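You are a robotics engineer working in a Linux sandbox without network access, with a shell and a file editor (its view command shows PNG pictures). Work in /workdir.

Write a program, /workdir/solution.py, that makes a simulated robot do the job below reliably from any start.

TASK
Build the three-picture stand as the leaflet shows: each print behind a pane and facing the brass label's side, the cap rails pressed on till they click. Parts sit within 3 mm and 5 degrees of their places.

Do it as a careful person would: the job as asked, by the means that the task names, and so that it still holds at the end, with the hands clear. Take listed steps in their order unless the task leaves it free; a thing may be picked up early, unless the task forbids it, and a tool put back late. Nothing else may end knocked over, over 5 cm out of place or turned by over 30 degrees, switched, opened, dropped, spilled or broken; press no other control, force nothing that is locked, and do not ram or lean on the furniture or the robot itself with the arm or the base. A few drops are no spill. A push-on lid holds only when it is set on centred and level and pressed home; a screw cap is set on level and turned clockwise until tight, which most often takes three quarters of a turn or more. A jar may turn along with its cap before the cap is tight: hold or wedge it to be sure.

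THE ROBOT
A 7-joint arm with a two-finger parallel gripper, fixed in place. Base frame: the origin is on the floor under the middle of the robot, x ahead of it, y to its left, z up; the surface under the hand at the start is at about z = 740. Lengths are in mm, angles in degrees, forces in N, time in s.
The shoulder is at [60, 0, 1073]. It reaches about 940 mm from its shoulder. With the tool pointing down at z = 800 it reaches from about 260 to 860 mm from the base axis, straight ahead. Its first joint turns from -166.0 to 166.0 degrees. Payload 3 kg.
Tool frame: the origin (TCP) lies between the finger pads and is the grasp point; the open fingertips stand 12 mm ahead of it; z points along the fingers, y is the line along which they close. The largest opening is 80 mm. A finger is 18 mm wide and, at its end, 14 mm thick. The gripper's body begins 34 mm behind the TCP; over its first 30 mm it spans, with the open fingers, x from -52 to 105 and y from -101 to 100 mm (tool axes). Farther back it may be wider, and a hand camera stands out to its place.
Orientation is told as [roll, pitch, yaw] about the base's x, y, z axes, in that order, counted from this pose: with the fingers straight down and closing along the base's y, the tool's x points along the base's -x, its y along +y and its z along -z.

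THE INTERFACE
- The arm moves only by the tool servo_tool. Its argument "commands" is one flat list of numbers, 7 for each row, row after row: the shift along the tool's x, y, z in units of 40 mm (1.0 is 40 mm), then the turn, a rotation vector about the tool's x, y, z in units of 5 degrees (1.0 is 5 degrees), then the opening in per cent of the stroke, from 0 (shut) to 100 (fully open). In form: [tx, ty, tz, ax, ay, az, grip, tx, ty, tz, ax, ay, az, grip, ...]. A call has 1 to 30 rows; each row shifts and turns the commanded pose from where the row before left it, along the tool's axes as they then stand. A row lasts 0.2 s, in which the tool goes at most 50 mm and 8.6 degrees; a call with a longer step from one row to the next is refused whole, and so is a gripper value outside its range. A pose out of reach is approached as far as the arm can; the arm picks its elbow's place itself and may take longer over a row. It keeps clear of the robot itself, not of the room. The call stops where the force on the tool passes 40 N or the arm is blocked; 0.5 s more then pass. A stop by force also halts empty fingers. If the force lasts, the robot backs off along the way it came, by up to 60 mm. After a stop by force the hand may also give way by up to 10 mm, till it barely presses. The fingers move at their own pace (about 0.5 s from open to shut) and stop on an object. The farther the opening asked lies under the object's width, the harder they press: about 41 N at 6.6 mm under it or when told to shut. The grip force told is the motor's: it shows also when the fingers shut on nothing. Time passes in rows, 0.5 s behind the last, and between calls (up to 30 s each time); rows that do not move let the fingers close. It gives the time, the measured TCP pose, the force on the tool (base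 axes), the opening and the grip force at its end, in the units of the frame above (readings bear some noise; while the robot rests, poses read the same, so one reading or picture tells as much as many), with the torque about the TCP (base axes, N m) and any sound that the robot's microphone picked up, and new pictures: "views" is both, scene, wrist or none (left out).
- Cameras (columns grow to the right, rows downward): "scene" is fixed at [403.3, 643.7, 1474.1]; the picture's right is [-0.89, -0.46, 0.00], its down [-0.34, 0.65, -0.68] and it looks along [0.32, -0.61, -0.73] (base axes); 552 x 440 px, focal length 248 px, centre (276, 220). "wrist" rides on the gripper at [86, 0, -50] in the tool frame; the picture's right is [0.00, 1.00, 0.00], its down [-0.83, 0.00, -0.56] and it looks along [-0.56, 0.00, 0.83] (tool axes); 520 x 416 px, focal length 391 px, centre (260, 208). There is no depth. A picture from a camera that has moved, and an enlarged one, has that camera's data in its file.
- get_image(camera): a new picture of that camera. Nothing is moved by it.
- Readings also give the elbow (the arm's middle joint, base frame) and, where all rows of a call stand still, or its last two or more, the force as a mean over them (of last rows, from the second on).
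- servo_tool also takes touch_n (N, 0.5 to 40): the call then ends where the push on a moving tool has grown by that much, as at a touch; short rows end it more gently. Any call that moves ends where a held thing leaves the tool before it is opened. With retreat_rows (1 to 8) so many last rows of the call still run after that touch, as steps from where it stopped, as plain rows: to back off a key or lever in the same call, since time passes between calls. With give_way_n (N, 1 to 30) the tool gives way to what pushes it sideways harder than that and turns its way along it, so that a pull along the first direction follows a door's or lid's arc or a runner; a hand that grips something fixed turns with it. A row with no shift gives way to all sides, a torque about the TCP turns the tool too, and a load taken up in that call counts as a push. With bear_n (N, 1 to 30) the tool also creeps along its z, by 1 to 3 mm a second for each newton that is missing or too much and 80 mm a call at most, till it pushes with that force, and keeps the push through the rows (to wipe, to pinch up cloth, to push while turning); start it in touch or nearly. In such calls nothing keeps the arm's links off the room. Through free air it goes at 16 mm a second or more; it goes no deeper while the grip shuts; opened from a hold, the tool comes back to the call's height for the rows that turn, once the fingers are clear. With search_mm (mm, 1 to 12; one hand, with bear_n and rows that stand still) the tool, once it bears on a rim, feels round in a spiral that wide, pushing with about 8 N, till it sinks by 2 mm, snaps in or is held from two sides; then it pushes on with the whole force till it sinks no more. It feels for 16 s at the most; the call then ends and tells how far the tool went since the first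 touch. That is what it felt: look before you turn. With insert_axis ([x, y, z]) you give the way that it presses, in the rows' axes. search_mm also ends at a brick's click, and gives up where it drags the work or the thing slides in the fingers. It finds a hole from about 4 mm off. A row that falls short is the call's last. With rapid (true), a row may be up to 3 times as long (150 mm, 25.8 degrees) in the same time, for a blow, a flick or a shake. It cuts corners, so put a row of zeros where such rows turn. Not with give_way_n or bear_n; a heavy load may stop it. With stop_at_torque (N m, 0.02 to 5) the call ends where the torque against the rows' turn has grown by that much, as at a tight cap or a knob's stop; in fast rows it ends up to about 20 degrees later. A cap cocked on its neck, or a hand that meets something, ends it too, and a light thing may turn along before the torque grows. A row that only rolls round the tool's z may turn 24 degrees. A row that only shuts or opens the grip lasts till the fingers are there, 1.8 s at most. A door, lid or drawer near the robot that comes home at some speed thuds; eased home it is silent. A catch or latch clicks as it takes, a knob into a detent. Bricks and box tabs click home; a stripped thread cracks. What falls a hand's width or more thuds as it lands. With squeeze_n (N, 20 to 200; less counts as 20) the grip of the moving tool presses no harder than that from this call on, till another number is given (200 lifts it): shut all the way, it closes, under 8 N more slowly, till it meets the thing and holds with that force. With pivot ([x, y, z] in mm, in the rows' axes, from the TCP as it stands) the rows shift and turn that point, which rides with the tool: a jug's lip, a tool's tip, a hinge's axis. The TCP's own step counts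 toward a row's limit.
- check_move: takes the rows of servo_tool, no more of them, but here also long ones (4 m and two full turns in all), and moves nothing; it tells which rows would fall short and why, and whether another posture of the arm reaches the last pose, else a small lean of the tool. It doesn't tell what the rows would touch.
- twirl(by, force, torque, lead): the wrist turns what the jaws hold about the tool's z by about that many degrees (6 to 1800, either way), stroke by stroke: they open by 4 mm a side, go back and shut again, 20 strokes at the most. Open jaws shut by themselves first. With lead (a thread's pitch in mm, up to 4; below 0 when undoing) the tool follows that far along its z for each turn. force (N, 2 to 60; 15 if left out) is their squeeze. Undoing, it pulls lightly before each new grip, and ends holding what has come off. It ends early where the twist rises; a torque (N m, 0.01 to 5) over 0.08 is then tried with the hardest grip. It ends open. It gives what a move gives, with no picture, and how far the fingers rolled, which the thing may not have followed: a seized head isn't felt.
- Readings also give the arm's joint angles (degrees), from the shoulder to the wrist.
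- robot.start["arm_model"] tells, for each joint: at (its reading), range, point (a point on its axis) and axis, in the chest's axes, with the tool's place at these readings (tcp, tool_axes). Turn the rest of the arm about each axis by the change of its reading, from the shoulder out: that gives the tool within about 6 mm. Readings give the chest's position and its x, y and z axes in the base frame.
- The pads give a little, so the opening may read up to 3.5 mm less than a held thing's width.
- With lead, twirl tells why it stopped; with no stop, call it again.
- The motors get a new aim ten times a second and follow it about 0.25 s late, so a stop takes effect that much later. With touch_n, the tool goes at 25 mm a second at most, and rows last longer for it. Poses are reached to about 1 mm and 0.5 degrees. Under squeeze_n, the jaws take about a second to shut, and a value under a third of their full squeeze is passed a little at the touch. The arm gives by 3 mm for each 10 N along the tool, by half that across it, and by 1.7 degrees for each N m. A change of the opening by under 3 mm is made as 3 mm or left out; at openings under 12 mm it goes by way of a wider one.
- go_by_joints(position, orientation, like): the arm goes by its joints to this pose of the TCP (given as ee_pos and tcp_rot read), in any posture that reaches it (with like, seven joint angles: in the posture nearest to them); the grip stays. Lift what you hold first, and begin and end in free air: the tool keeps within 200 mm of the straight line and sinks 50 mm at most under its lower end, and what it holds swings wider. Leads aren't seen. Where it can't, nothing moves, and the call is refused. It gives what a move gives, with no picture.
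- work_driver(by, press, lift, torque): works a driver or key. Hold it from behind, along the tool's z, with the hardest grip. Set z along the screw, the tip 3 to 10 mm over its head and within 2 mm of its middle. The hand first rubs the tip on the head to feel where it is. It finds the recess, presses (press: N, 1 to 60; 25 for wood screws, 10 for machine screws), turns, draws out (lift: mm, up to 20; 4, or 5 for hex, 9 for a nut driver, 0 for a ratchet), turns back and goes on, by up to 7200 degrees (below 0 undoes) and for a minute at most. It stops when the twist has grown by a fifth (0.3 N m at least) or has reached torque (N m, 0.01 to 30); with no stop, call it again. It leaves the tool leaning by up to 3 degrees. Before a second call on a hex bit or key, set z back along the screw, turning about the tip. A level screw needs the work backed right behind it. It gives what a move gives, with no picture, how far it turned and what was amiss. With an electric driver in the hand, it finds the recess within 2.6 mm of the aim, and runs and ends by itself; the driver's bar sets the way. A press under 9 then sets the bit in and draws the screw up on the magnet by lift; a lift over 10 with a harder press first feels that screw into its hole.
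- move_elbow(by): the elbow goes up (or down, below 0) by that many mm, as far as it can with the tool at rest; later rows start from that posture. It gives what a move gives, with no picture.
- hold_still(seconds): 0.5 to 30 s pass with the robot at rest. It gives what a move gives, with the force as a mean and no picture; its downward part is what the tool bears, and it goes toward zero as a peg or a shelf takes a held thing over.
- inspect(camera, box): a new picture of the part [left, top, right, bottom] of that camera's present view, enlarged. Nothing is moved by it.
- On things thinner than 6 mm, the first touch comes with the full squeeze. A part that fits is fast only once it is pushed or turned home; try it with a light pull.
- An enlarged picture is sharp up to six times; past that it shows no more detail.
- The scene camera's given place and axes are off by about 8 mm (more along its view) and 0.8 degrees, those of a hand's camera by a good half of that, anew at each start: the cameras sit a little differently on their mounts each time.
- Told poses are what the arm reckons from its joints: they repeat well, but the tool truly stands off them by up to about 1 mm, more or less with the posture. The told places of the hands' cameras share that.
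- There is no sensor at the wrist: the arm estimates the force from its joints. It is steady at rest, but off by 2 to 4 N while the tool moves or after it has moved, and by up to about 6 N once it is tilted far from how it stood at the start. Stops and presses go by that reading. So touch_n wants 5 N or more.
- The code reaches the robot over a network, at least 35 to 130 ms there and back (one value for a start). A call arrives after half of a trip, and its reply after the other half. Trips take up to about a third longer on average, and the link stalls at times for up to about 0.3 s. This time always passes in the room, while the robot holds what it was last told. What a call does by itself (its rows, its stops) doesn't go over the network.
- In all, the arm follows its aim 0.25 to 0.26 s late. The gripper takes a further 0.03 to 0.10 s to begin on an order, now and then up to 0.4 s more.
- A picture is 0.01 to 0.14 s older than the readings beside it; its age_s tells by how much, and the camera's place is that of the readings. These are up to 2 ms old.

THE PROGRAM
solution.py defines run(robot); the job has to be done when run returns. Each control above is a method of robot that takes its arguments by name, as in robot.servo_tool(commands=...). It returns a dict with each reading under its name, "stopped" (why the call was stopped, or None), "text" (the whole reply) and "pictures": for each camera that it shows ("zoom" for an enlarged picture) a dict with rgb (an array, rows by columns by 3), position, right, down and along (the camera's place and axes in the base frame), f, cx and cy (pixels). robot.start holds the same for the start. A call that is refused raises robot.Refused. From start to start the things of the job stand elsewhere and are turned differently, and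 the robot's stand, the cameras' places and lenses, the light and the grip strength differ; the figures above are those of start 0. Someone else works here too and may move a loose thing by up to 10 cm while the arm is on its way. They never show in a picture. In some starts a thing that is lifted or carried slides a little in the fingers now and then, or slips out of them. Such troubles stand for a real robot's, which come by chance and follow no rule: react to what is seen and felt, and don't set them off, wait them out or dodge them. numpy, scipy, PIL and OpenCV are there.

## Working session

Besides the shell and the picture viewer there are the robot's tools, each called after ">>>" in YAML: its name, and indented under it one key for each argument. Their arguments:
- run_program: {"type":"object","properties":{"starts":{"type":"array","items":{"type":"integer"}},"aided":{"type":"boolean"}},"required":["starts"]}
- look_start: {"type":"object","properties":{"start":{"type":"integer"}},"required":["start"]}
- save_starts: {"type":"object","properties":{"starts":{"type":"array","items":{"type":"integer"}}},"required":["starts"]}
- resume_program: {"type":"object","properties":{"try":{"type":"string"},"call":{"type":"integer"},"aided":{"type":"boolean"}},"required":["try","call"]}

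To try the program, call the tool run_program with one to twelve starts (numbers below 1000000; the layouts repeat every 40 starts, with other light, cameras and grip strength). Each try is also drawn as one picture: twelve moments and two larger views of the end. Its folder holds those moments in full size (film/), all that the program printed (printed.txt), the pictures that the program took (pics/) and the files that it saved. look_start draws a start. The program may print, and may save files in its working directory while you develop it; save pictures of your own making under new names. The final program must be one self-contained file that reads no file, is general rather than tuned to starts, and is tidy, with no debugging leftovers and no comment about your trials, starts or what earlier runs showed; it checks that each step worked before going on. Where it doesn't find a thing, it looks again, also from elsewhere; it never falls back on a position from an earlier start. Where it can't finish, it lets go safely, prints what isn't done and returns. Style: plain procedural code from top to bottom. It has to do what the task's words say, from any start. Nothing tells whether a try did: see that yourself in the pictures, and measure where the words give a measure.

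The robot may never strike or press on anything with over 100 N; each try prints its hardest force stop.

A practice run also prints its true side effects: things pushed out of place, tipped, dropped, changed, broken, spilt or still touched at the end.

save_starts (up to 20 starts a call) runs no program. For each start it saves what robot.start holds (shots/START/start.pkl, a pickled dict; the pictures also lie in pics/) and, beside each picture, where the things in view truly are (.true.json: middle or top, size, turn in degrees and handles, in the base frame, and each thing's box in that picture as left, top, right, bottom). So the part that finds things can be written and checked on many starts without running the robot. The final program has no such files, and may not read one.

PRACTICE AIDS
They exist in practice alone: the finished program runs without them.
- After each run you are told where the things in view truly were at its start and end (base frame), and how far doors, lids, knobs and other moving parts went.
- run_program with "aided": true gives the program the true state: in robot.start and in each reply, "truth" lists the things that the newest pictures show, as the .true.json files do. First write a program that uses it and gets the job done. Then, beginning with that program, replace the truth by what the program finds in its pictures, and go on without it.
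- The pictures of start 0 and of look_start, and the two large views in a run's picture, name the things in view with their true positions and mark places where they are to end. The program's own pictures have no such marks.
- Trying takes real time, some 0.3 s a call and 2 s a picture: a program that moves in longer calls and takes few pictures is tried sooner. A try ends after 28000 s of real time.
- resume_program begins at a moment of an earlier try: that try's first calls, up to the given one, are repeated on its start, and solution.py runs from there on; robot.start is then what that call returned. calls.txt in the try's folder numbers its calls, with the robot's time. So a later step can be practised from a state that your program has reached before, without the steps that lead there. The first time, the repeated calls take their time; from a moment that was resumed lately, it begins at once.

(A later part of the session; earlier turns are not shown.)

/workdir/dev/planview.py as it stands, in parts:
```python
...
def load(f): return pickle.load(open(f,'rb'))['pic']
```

>>> run_program:
  starts: [200,202,204,206,210,218]
  aided: true

```text
start 200: the program ran to its end; ended at 381 s after 239 calls; force stops 0; side effects: none; picture: runs/113_start200/film.png
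truly, at the start (base frame, mm): grooved gilt frame middle [737.0, -180.0, 808.0], turned -90.0 degrees; red flower print middle [628.0, 350.0, 799.0], turned -90.0 degrees; acrylic pane middle [738.0, 460.0, 799.0], turned -90.0 degrees; grooved gilt frame middle [627.0, -180.0, 808.0], turned -90.0 degrees; blue flower print middle [518.0, 350.0, 799.0], turned -90.0 degrees; acrylic pane middle [628.0, 460.0, 799.0], turned -90.0 degrees; grooved gilt frame middle [517.0, -180.0, 808.0], turned -90.0 degrees; yellow flower print middle [738.0, 350.0, 799.0], turned -90.0 degrees; acrylic pane middle [518.0, 460.0, 799.0], turned -90.0 degrees; brass pillar middle [707.0, -290.0, 810.0], turned -90.0 degrees; brass pillar middle [607.0, -290.0, 810.0], turned -90.0 degrees; cap rail middle [528.0, 216.0, 756.0], turned 107.0 degrees; cap rail middle [539.0, 64.0, 756.0], turned 57.0 degrees; cap rail middle [532.0, -58.0, 756.0], turned -38.0 degrees
truly, at the end (base frame, mm): grooved gilt frame middle [682.0, 187.0, 824.0], turned -90.0 degrees; red flower print middle [684.0, 188.0, 832.0], turned -90.0 degrees; acrylic pane middle [680.0, -17.0, 832.0], turned -90.0 degrees; grooved gilt frame middle [682.0, 85.0, 824.0], turned -90.0 degrees; blue flower print middle [685.0, 85.0, 832.0], turned -90.0 degrees; acrylic pane middle [680.0, 187.0, 832.0], turned -90.0 degrees; grooved gilt frame middle [682.0, -17.0, 824.0], turned -90.0 degrees; yellow flower print middle [685.0, -18.0, 832.0], turned -90.0 degrees; acrylic pane middle [680.0, 85.0, 832.0], turned -90.0 degrees; cap rail middle [528.0, 216.0, 756.0], turned 107.0 degrees; cap rail middle [539.0, 64.0, 756.0], turned 57.0 degrees; cap rail middle [532.0, -58.0, 756.0], turned -38.0 degrees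; mantel job board middle [627.0, 85.0, 754.0], turned -90.0 degrees; walnut plinth middle [682.0, 85.0, 764.0], turned -90.0 degrees
Stopped: enough. Not done: cap rails, pillars.
J [-57 -15  -9  50 -53  24 -92] [ 46  70  66 157   7  73  85]
t198 sheet lower 92.23
t201 sheet lower 92.93

start 202: the program ran to its end; ended at 539 s after 389 calls; force stops 0; side effects: none; picture: runs/113_start202/film.png
truly, at the start (base frame, mm): grooved gilt frame middle [613.0, 288.0, 808.0], turned -45.0 degrees; red flower print middle [161.0, 586.0, 799.0], turned -45.0 degrees; acrylic pane middle [161.0, 741.0, 799.0], turned -45.0 degrees; grooved gilt frame middle [535.0, 210.0, 808.0], turned -45.0 degrees; blue flower print middle [84.0, 508.0, 799.0], turned -45.0 degrees; acrylic pane middle [84.0, 664.0, 799.0], turned -45.0 degrees; grooved gilt frame middle [457.0, 132.0, 808.0], turned -45.0 degrees; yellow flower print middle [239.0, 664.0, 799.0], turned -45.0 degrees; acrylic pane middle [6.0, 586.0, 799.0], turned -45.0 degrees; brass pillar middle [670.0, 189.0, 810.0], turned -45.0 degrees; brass pillar middle [599.0, 118.0, 810.0], turned -45.0 degrees; cap rail middle [176.0, 428.0, 756.0], turned -161.0 degrees; cap rail middle [284.0, 334.0, 756.0], turned -48.0 degrees; cap rail middle [386.0, 225.0, 756.0], turned 102.0 degrees; walnut plinth middle [387.0, 436.0, 764.0], turned -45.0 degrees; mantel job board middle [348.0, 397.0, 754.0], turned -45.0 degrees
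truly, at the end (base frame, mm): grooved gilt frame middle [315.0, 508.0, 824.0], turned -45.0 degrees; red flower print middle [316.0, 509.0, 832.0], turned -45.0 degrees; acrylic pane middle [161.0, 741.0, 799.0], turned -45.0 degrees; grooved gilt frame middle [387.0, 437.0, 824.0], turned -45.0 degrees; blue flower print middle [263.0, 314.0, 760.0], turned -46.0 degrees; acrylic pane middle [456.0, 363.0, 832.0], turned -45.0 degrees; grooved gilt frame middle [459.0, 364.0, 824.0], turned -45.0 degrees; yellow flower print middle [460.0, 366.0, 832.0], turned -45.0 degrees; acrylic pane middle [313.0, 507.0, 832.0], turned -45.0 degrees; cap rail middle [176.0, 428.0, 756.0], turned -161.0 degrees; cap rail middle [285.0, 334.0, 756.0], turned -48.0 degrees; cap rail middle [386.0, 225.0, 756.0], turned 102.0 degrees; mantel job board middle [348.0, 397.0, 754.0], turned -45.0 degrees; walnut plinth middle [387.0, 436.0, 764.0], turned -45.0 degrees; leaflet middle [576.0, 582.0, 873.0], turned -42.0 degrees
FAIL drop5 at[-214  -98   13][-0.3  0.9  0.2] g(74,10,1,G) take1/73.1 | t374 sheet ['the forearm leant on something, up to 35 N', 'h t375 sheet ['hardest press of base, trunk or arm so far: 36  t376 sheet ['hardest press of base, trunk or arm so far: 36  oor 72 nudges 63
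Stopped: the fallen print does not go into the near holder. Not done: prints and panes, cap rails, pillars.
J [ -40  -44   -8   92  -67  -12 -111] [ 64  52 129 169  24  65 120]
t523 sheet ['hardest press of base, trunk or arm so far: 36 N']
t529 sheet ['hardest press of base, trunk or arm so far: 36 N']
t536 sheet ['hardest press of base, trunk or arm so far: 36 N']
t536 sheet ['hardest press of base, trunk or arm so far: 36 N']
t539 sheet ['hardest press of base, trunk or arm so far: 36 N']

start 204: the program ran to its end; ended at 642 s after 396 calls; force stops 0; side effects: none; picture: runs/113_start204/film.png
truly, at the start (base frame, mm): grooved gilt frame middle [719.0, 252.0, 808.0], turned -45.0 degrees; red flower print middle [268.0, 550.0, 799.0], turned -45.0 degrees; acrylic pane middle [268.0, 706.0, 799.0], turned -45.0 degrees; grooved gilt frame middle [641.0, 175.0, 808.0], turned -45.0 degrees; blue flower print middle [190.0, 473.0, 799.0], turned -45.0 degrees; acrylic pane middle [190.0, 628.0, 799.0], turned -45.0 degrees; grooved gilt frame middle [564.0, 97.0, 808.0], turned -45.0 degrees; yellow flower print middle [345.0, 628.0, 799.0], turned -45.0 degrees; acrylic pane middle [112.0, 550.0, 799.0], turned -45.0 degrees; brass pillar middle [776.0, 153.0, 810.0], turned -45.0 degrees; brass pillar middle [705.0, 83.0, 810.0], turned -45.0 degrees; cap rail middle [302.0, 387.0, 756.0], turned -41.0 degrees; cap rail middle [397.0, 272.0, 756.0], turned -117.0 degrees; cap rail middle [479.0, 210.0, 756.0], turned -43.0 degrees
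truly, at the end (base frame, mm): grooved gilt frame middle [421.0, 473.0, 824.0], turned -45.0 degrees; red flower print middle [422.0, 475.0, 832.0], turned -45.0 degrees; acrylic pane middle [419.0, 471.0, 832.0], turned -46.0 degrees; grooved gilt frame middle [493.0, 401.0, 824.0], turned -45.0 degrees; blue flower print middle [495.0, 402.0, 832.0], turned -45.0 degrees; acrylic pane middle [564.0, 327.0, 832.0], turned -45.0 degrees; grooved gilt frame middle [565.0, 329.0, 824.0], turned -45.0 degrees; yellow flower print middle [567.0, 331.0, 832.0], turned -45.0 degrees; acrylic pane middle [491.0, 399.0, 832.0], turned -45.0 degrees; brass pillar middle [776.0, 153.0, 810.0], turned -45.0 degrees; cap rail middle [302.0, 387.0, 756.0], turned -41.0 degrees; cap rail middle [397.0, 272.0, 756.0], turned -117.0 degrees; cap rail middle [479.0, 210.0, 756.0], turned -43.0 degrees; mantel job board middle [454.0, 362.0, 754.0], turned -45.0 degrees; walnut plinth middle [493.0, 401.0, 764.0], turned -45.0 degrees
OK drop4 at[-264 -106   21][-0. -1.  0.] g(80,30,1,G) take1/73.3 up1 take1/73.6 round1 faced1 | oor 0 nudges 0
IN HOLDER drop5 | oor 0 nudges 0
OK faced1 drop4 at[-218  -88   14][0.1 1.  0.2] g(54,0,1,p) take1/73.0 laid at[-320 -166   22][-1. -0.  0.] g(80,30,1,G) take1/73.3 up1 faced1 | oor 0 nudges 0
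Stopped: enough. Not done: cap rails, pillars.
J [ -41  -46   -8   78 -127  -27 -144] [ 73  66 118 160  38  82 120]

start 206: the program ran to its end; ended at 691 s after 443 calls; force stops 0; side effects: none; picture: runs/113_start206/film.png
truly, at the start (base frame, mm): grooved gilt frame middle [380.0, 637.0, 808.0], turned 0.0 degrees; red flower print middle [-150.0, 528.0, 799.0], turned 0.0 degrees; acrylic pane middle [-260.0, 638.0, 799.0], turned 0.0 degrees; grooved gilt frame middle [380.0, 527.0, 808.0], turned 0.0 degrees; blue flower print middle [-150.0, 418.0, 799.0], turned 0.0 degrees; acrylic pane middle [-260.0, 528.0, 799.0], turned 0.0 degrees; grooved gilt frame middle [380.0, 417.0, 808.0], turned 0.0 degrees; yellow flower print middle [-150.0, 638.0, 799.0], turned 0.0 degrees; acrylic pane middle [-260.0, 418.0, 799.0], turned 0.0 degrees; brass pillar middle [490.0, 607.0, 810.0], turned 0.0 degrees; brass pillar middle [490.0, 507.0, 810.0], turned 0.0 degrees; cap rail middle [-10.0, 437.0, 756.0], turned 4.0 degrees; cap rail middle [104.0, 450.0, 756.0], turned -178.0 degrees; cap rail middle [240.0, 437.0, 756.0], turned 2.0 degrees
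truly, at the end (base frame, mm): grooved gilt frame middle [13.0, 582.0, 824.0], turned 0.0 degrees; red flower print middle [13.0, 584.0, 832.0], turned 0.0 degrees; acrylic pane middle [-260.0, 638.0, 799.0], turned 0.0 degrees; grooved gilt frame middle [115.0, 582.0, 824.0], turned 0.0 degrees; blue flower print middle [-18.0, 563.0, 828.0], turned 0.0 degrees; acrylic pane middle [217.0, 580.0, 832.0], turned 0.0 degrees; grooved gilt frame middle [217.0, 582.0, 824.0], turned 0.0 degrees; yellow flower print middle [217.0, 585.0, 832.0], turned 0.0 degrees; acrylic pane middle [12.0, 580.0, 832.0], turned 0.0 degrees; brass pillar middle [490.0, 607.0, 810.0], turned 0.0 degrees; brass pillar middle [490.0, 507.0, 810.0], turned 0.0 degrees; cap rail middle [-10.0, 437.0, 756.0], turned 4.0 degrees; cap rail middle [104.0, 450.0, 756.0], turned -178.0 degrees; cap rail middle [240.0, 437.0, 756.0], turned 2.0 degrees; mantel job board middle [115.0, 527.0, 754.0], turned 0.0 degrees; walnut plinth middle [115.0, 582.0, 764.0], turned 0.0 degrees
OK drop6 at[-182  -68   20][0.  0.9 0.4] g(36,0,1,p) take1/73.0 laid at[-319 -165   22][-1.  0.  0.] g(80,30,1,G) take1/73.3 up1 faced1 | oor 2 nudges 2
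OK drop4 at[-255 -104   12][0.  1.  0.2] g(80,30,1,G) take1/73.3 up1 faced1 | oor 1 nudges 2
FAIL drop7 | oor 2 nudges 0
Stopped: the fallen print was not found. Not done: prints and panes, cap rails, pillars.
J [ -25  -27    0   91 -135   19 -121] [ 98  81 143 168  14  94 119]

start 210: the program ran to its end; ended at 627 s after 396 calls; force stops 2, the hardest at 40 N; side effects: none; picture: runs/113_start210/film.png
truly, at the start (base frame, mm): grooved gilt frame middle [613.0, 358.0, 808.0], turned -45.0 degrees; red flower print middle [161.0, 656.0, 799.0], turned -45.0 degrees; acrylic pane middle [161.0, 812.0, 799.0], turned -45.0 degrees; grooved gilt frame middle [535.0, 281.0, 808.0], turned -45.0 degrees; blue flower print middle [84.0, 579.0, 799.0], turned -45.0 degrees; acrylic pane middle [84.0, 734.0, 799.0], turned -45.0 degrees; grooved gilt frame middle [458.0, 203.0, 808.0], turned -45.0 degrees; yellow flower print middle [239.0, 734.0, 799.0], turned -45.0 degrees; acrylic pane middle [6.0, 656.0, 799.0], turned -45.0 degrees; brass pillar middle [670.0, 260.0, 810.0], turned -45.0 degrees; brass pillar middle [599.0, 189.0, 810.0], turned -45.0 degrees; cap rail middle [196.0, 493.0, 756.0], turned -41.0 degrees; cap rail middle [284.0, 404.0, 756.0], turned -48.0 degrees; cap rail middle [361.0, 322.0, 756.0], turned 15.0 degrees; mantel job board middle [348.0, 468.0, 754.0], turned -45.0 degrees; walnut plinth middle [387.0, 507.0, 764.0], turned -45.0 degrees
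truly, at the end (base frame, mm): grooved gilt frame middle [314.0, 579.0, 824.0], turned -45.0 degrees; red flower print middle [212.0, 689.0, 761.0], turned -45.0 degrees; acrylic pane middle [161.0, 811.0, 799.0], turned -45.0 degrees; grooved gilt frame middle [387.0, 507.0, 824.0], turned -45.0 degrees; blue flower print middle [388.0, 509.0, 832.0], turned -45.0 degrees; acrylic pane middle [458.0, 433.0, 832.0], turned -45.0 degrees; grooved gilt frame middle [459.0, 435.0, 824.0], turned -45.0 degrees; yellow flower print middle [461.0, 436.0, 832.0], turned -45.0 degrees; acrylic pane middle [385.0, 505.0, 832.0], turned -45.0 degrees; brass pillar middle [670.0, 260.0, 810.0], turned -45.0 degrees; brass pillar middle [599.0, 189.0, 810.0], turned -45.0 degrees; cap rail middle [196.0, 493.0, 756.0], turned -41.0 degrees; cap rail middle [284.0, 405.0, 756.0], turned -48.0 degrees; cap rail middle [361.0, 322.0, 756.0], turned 15.0 degrees; mantel job board middle [348.0, 468.0, 754.0], turned -45.0 degrees; walnut plinth middle [387.0, 507.0, 764.0], turned -45.0 degrees
FAIL drop4 at[-253    5   13][0.  1.  0.2] g(12,-10,1,p) take0/79.7 at[-253    4   12][-0.   1.   0.2] g(12,-10,1,p) take0/79.7 at[-253    4   13][0.  1.  0.2] g(12,-10,1,p) take0/79.7 at[-253    4   13][0.  1.  0.2] g(12,-10,1,p) take0/79.7 at[-253    4   12][0.  1.  0.2] g(12,-10,1,p) take0/79.7 at[-253    4   12][-0.   1.   0.2] g(12,-10,1,p) take0/79.7 at[-252    5   12][0.  1.  0.2] g(12,-10,1,p) take0/79.7 at[-253    5   12][0.  1.  0.2] g(12,-10,1,p) take0/79.7 | t368 sheet ['stopped in row 6: the force on the tool passed  t409 sheet ['stopped in row 7: the force on the tool passed  oor 0 nudges 0
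Stopped: the fallen print could not be picked up. Not done: prints and panes, cap rails, pillars.
J [  12  -25  -19   69  -54   10 -112] [ 98  60  49 166   8  66 106]

start 218: the program ran to its end; ended at 365 s after 223 calls; force stops 0; side effects: none; picture: runs/113_start218/film.png
truly, at the start (base frame, mm): grooved gilt frame middle [330.0, 687.0, 808.0], turned 0.0 degrees; red flower print middle [-200.0, 578.0, 799.0], turned 0.0 degrees; acrylic pane middle [-310.0, 688.0, 799.0], turned 0.0 degrees; grooved gilt frame middle [330.0, 577.0, 808.0], turned 0.0 degrees; blue flower print middle [-200.0, 468.0, 799.0], turned 0.0 degrees; acrylic pane middle [-310.0, 578.0, 799.0], turned 0.0 degrees; grooved gilt frame middle [330.0, 467.0, 808.0], turned 0.0 degrees; yellow flower print middle [-200.0, 688.0, 799.0], turned 0.0 degrees; acrylic pane middle [-310.0, 468.0, 799.0], turned 0.0 degrees; brass pillar middle [440.0, 657.0, 810.0], turned 0.0 degrees; brass pillar middle [440.0, 557.0, 810.0], turned 0.0 degrees; cap rail middle [-60.0, 487.0, 756.0], turned 4.0 degrees; cap rail middle [95.0, 492.0, 756.0], turned 108.0 degrees; cap rail middle [190.0, 487.0, 756.0], turned 2.0 degrees; walnut plinth middle [65.0, 632.0, 764.0], turned 0.0 degrees; mantel job board middle [65.0, 577.0, 754.0], turned 0.0 degrees
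truly, at the end (base frame, mm): grooved gilt frame middle [-37.0, 632.0, 824.0], turned 0.0 degrees; red flower print middle [-37.0, 635.0, 832.0], turned 0.0 degrees; acrylic pane middle [167.0, 630.0, 832.0], turned 0.0 degrees; grooved gilt frame middle [65.0, 632.0, 824.0], turned 0.0 degrees; blue flower print middle [65.0, 634.0, 832.0], turned 0.0 degrees; acrylic pane middle [-37.0, 630.0, 832.0], turned 0.0 degrees; grooved gilt frame middle [167.0, 632.0, 824.0], turned 0.0 degrees; yellow flower print middle [167.0, 635.0, 832.0], turned 0.0 degrees; acrylic pane middle [65.0, 630.0, 832.0], turned 0.0 degrees; brass pillar middle [440.0, 657.0, 810.0], turned 0.0 degrees; brass pillar middle [440.0, 557.0, 810.0], turned 0.0 degrees; cap rail middle [-60.0, 487.0, 756.0], turned 4.0 degrees; cap rail middle [95.0, 492.0, 756.0], turned 108.0 degrees; cap rail middle [190.0, 487.0, 756.0], turned 2.0 degrees; mantel job board middle [65.0, 577.0, 754.0], turned 0.0 degrees; walnut plinth middle [65.0, 632.0, 764.0], turned 0.0 degrees
Stopped: enough. Not done: cap rails, pillars.
J [  24   -9    2   56  -71   28 -116] [100  69 100 147  11  80  80]
t149 sheet lower 116.21
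t152 sheet lower 118.51
t156 sheet lower 118.71
t159 sheet lower 118.41
t161 sheet lower 118.21
t165 sheet lower 118.11
t172 sheet lower 25.01
```

```bash
cd /workdir && grep -n -A22 "## g(74,10,1,G)" runs/113_start202/log.txt | cut -c1-230 | head -40; python3 -c "
import numpy as np
np.set_printoptions(suppress=True, linewidth=200, precision=0)
J=np.load('runs/113_start202/joints.npy')
for r in J[(J[:,0]>335)&(J[:,0]<385)]: print(r)
"; grep -A12 "## g(12,-10,1,p)" runs/113_start210/log.txt | cut -c1-230 | head -40
```

```text
75:[318 #208]   ## g(74,10,1,G)
76-[330 #215]    take fallen [-220.   -75.8   22.9    0.6    2.8  -74.4] -> True tool [-220.1  -76.2   47.7    0.5    2.9  -74.4] F [-0.8 -0.7 -0.4] w 73.1
77-[330 #215]   ## take1/73.1
78-[339 #218]       !! ['out of reach, approached as far as the arm can: row 12 (row 12: the arm would meet the rob']
79-[349 #222]       !! ['out of reach, approached as far as the arm can: row 4 (row 4: the arm would meet the robot']
80-[350 #222]    feel_down [-265.  -168.9   74.8   -0.    41.   -90. ] 13 -> 57.67 tool [-264.7 -169.7  132.5   -0.    40.7  -89.9] F [0.2 2.9 1.9] w 73.1
81-[350 #222]    lower fallen [-265.  -168.9   77.8   -0.    41.   -90. ] 65 -> 54.67 tool [-264.7 -169.7  132.5   -0.    40.7  -89.9] F [0.2 2.9 1.9] w 73.1
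82-[351 #224]       !! ['out of reach, approached as far as the arm can: row 4 (row 4: the arm would meet the robot']
83-[352 #224]    feel_down [-265.  -173.9   74.8   -0.    41.   -90. ] 13 -> 65.77 tool [-265.5 -173.4  140.6   -0.    40.7  -89.8] F [0.6 1.4 1.8] w 73.1
84-[352 #224]    lower fallen [-265.  -173.9   77.8   -0.    41.   -90. ] 74.67 -> 62.77 tool [-265.5 -173.4  140.6   -0.    40.7  -89.8] F [0.6 1.4 1.8] w 73.1
85-[356 #229]       !! ['out of reach, approached as far as the arm can: row 3 (row 3: the arm would meet the robot']
86-[357 #229]    feel_down [-265.  -168.9   74.8   -0.    41.   -90. ] 13 -> 65.07 tool [-264.7 -168.7  139.9   -0.2   41.2  -90.5] F [0.9 2.2 0.8] w 73.1
87-[357 #229]    lower fallen [-265.  -168.9   77.8   -0.    41.   -90. ] 66.77 -> 62.07 tool [-264.7 -168.7  139.9   -0.2   41.2  -90.5] F [0.9 2.2 0.8] w 73.1
88-[358 #231]       !! ['out of reach, approached as far as the arm can: row 3 (row 3: the arm would meet the robot']
89-[359 #231]    feel_down [-265.  -169.9   74.8   -0.    41.   -90. ] 13 -> 63.07 tool [-265.3 -169.9  137.9    0.5   41.3  -89.6] F [0.4 2.1 1.1] w 73.1
90-[359 #231]    lower fallen [-265.  -169.9   77.8   -0.    41.   -90. ] 66.77 -> 60.07 tool [-265.3 -169.9  137.9    0.5   41.3  -89.6] F [0.4 2.1 1.1] w 73.1
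91-[360 #233]       !! ['out of reach, approached as far as the arm can: row 4 (row 4: the arm would meet the robot']
92-[362 #233]    feel_down [-265.  -167.9   74.8   -0.    41.   -90. ] 13 -> 59.67 tool [-265.3 -167.5  134.5   -0.1   40.7  -89.9] F [-1.3  1.8  1.1] w 73.1
93-[362 #233]    lower fallen [-265.  -167.9   77.8   -0.    41.   -90. ] 66.77 -> 56.67 tool [-265.3 -167.5  134.5   -0.1   40.7  -89.9] F [-1.3  1.8  1.1] w 73.1
94-[363 #235]       !! ['out of reach, approached as far as the arm can: row 3 (row 3: the arm would meet the robot']
95-[364 #235]    feel_down [-267.  -168.9   74.8   -0.    41.   -90. ] 13 -> 63.27 tool [-266.8 -169.   138.1   -0.    40.7  -89.9] F [-2.1  3.2  1.3] w 73.1
96-[364 #235]    lower fallen [-267.  -168.9   77.8   -0.    41.   -90. ] 66.77 -> 60.27 tool [-266.8 -169.   138.1   -0.    40.7  -89.9] F [-2.1  3.2  1.3] w 73.1
97-[368 #241]       !! ['out of reach, approached as far as the arm can: row 2 (row 2: the arm would meet the robot']
[339. -35. -40. 119. 139. -31.  -9.  86.]
[342. -36. -44. 127. 141.  -1. -12.  64.]
[344. -40. -44. 129. 138.  -3. -12.  63.]
[348. -14. -32. 102. 145. -63.  -0. 116.]
[349. -14. -32. 102. 145. -63.  -0. 116.]
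[350. -16. -34. 104. 144. -65.  -2. 119.]
[351. -11. -29. 100. 146. -62.   2. 114.]
[352. -14. -32. 102. 145. -65.   0. 118.]
[354. -14. -32. 102. 145. -65.   1. 118.]
[354. -14. -32. 102. 145. -65.   1. 118.]
[355. -14. -32. 102. 145. -65.   1. 118.]
[356. -14. -31. 102. 145. -65.   1. 117.]
[357. -14. -33. 102. 145. -65.  -0. 118.]
[358. -14. -32. 102. 145. -65.   1. 117.]
[359. -14. -34. 102. 145. -65.  -0. 118.]
[360. -14. -32. 102. 145. -62.  -0. 114.]
[362. -16. -34. 104. 144. -65.  -2. 119.]
[363. -14. -31. 102. 145. -64.   1. 116.]
[364. -15. -33. 103. 145. -63.  -1. 117.]
[365. -14. -31. 102. 145. -63.   1. 116.]
[366. -14. -31. 102. 145. -64.   0. 116.]
[366. -14. -31. 102. 145. -64.   1. 116.]
[367. -14. -31. 102. 145. -64.   1. 116.]
[368. -14. -31. 101. 145. -64.   1. 116.]
[369. -14. -32. 102. 145. -64.  -0. 117.]
[370. -14. -32. 102. 145. -64.   0. 116.]
[371. -15. -34. 103. 145. -63.  -1. 117.]
[372. -13. -33. 101. 145. -64.  -1. 117.]
[373. -14. -35. 101. 145. -64.  -2. 118.]
[374. -14. -31. 102. 145. -63.   1. 115.]
[375. -14. -31. 102. 145. -63.   1. 115.]
[376. -14. -31. 102. 145. -63.   1. 115.]
[377. -15. -33. 103. 145. -63.  -0. 117.]
[378. -14. -32. 102. 145. -63.   0. 116.]
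[379. -15. -33. 103. 144. -65.  -0. 119.]
[380. -13. -32. 101. 145. -66.  -0. 118.]
[381. -14. -34. 101. 145. -66.  -1. 119.]
[382. -14. -31. 102. 145. -65.   1. 117.]
[383. -14. -32. 101. 145. -62.   0. 114.]
[385. -16. -35. 104. 144. -64.  -2. 118.]
[318 #209]   ## g(12,-10,1,p)
[329 #214]    take fallen [-252.6  -36.8   14.5    0.5   22.5  -89.9] -> False tool [-251.6  -54.    54.9    0.7   22.5  -89.8] F [-1.7  1.6 -1.4] w 79.7
[329 #214]   ## take0/79.7
[347 #225]    flower pic [-252.5  -44.7    1.3  -77.    -0.8   -0.2] -> (red, True) 
[360 #234]    flower pic [-252.5  -44.4    1.9  -77.8   -0.2   -0. ] -> (red, True) 
[360 #234]   ## at[-253    4   12][-0.   1.   0.2]
[360 #235]   ## g(12,-10,1,p)
[366 #237]       !! ['stopped in row 6: the force on the tool passed its limit at 40 N (the readings are from af']
[369 #239]    take fallen [-252.6  -36.8   14.6    0.3   22.2  -89.9] -> False tool [-252.3  -54.7   55.4    0.1   22.1  -89.6] F [-0.7  1.3 -2.9] w 79.7
[369 #239]   ## take0/79.7
[387 #250]    flower pic [-252.5  -44.3    1.7  -77.7   -0.8   -0.3] -> (red, True) 
[400 #259]    flower pic [-252.5  -44.6    1.6  -77.3   -0.3   -0.1] -> (red, True) 
[400 #259]   ## at[-253    4   13][0.  1.  0.2]
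[400 #260]   ## g(12,-10,1,p)
[408 #263]       !! ['stopped in row 7: the force on the tool passed its limit at 40 N (the readings are from af']
[411 #265]    take fallen [-252.6  -37.1   14.4    0.3   22.7  -90. ] -> False tool [-252.3  -54.5   55.2    0.2   22.7  -90. ] F [-2.1 -0.1 -0.7] w 79.7
[411 #265]   ## take0/79.7
[429 #276]    flower pic [-252.6  -44.     2.4  -78.2   -0.8   -0.2] -> (red, True) 
[442 #285]    flower pic [-252.8  -44.5    1.7  -77.4   -0.4   -0.2] -> (red, True) 
[442 #285]   ## at[-253    4   13][0.  1.  0.2]
[442 #286]   ## g(12,-10,1,p)
[453 #291]    take fallen [-252.9  -37.    14.5    0.4   22.6  -90. ] -> False tool [-252.8  -54.3   55.5    0.3   22.6  -90. ] F [ 0.5  3.2 -2.5] w 79.7
[453 #291]   ## take0/79.7
[471 #302]    flower pic [-252.6  -44.4    1.1  -76.8   -0.6   -0.3] -> (red, True) 
[484 #311]    flower pic [-252.7  -44.4    1.6  -77.5   -0.3   -0.1] -> (red, True) 
[484 #311]   ## at[-253    4   12][0.  1.  0.2]
[484 #312]   ## g(12,-10,1,p)
[494 #316]    take fallen [-252.8  -36.9   14.4    0.3   22.5  -90. ] -> False tool [-253.5  -53.9   55.9    0.    22.7  -89.7] F [-1.6  1.7 -2.3] w 79.7
[494 #316]   ## take0/79.7
[512 #327]    flower pic [-252.4  -43.9    1.6  -77.8   -0.9   -0.1] -> (red, True) 
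[525 #336]    flower pic [-252.6  -44.4    1.6  -77.4   -0.3    0. ] -> (red, True) 
[525 #336]   ## at[-253    4   12][-0.   1.   0.2]
[525 #337]   ## g(12,-10,1,p)
[537 #343]    take fallen [-252.7  -36.9   14.3    0.3   22.6  -89.9] -> False tool [-251.5  -54.8   55.1    0.3   22.6  -89.7] F [-0.8  1.6 -1.9] w 79.7
[537 #343]   ## take0/79.7
[555 #354]    flower pic [-252.7  -44.6    1.8  -77.5   -1.    -0.3] -> (red, True) 
[568 #363]    flower pic [-252.5  -44.     1.5  -77.6   -0.4   -0.1] -> (red, True) 
[568 #363]   ## at[-252    5   12][0.  1.  0.2]
[568 #364]   ## g(12,-10,1,p)
[578 #368]    take fallen [-252.6  -36.5   14.2    0.4   22.4  -89.9] -> False tool [-252.7  -53.6   56.1    0.6   22.4  -89.5] F [-3.4  0.8 -1.9] w 79.7
```

```bash
cd /workdir && ls runs/113_start202/film runs/113_start210/film; python3 - <<'EOF'
import pickle, glob, numpy as np, cv2
fs = sorted(glob.glob('/workdir/runs/113_start210/d*.pkl'))
ims = [pickle.load(open(f,'rb'))['pic']['rgb'] for f in fs[-3:]]
cv2.imwrite('/tmp/a.png', np.hstack(ims)[..., ::-1])
EOF
```

```text
runs/113_start202/film:
00_0s.png
01_19s.png
02_49s.png
03_77s.png
04_103s.png
05_131s.png
06_177s.png
07_219s.png
08_284s.png
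09_353s.png
10_458s.png
11_539s.png

runs/113_start210/film:
00_0s.png
01_18s.png
02_54s.png
03_80s.png
04_103s.png
05_152s.png
06_191s.png
07_271s.png
08_339s.png
09_421s.png
10_584s.png
11_627s.png
```

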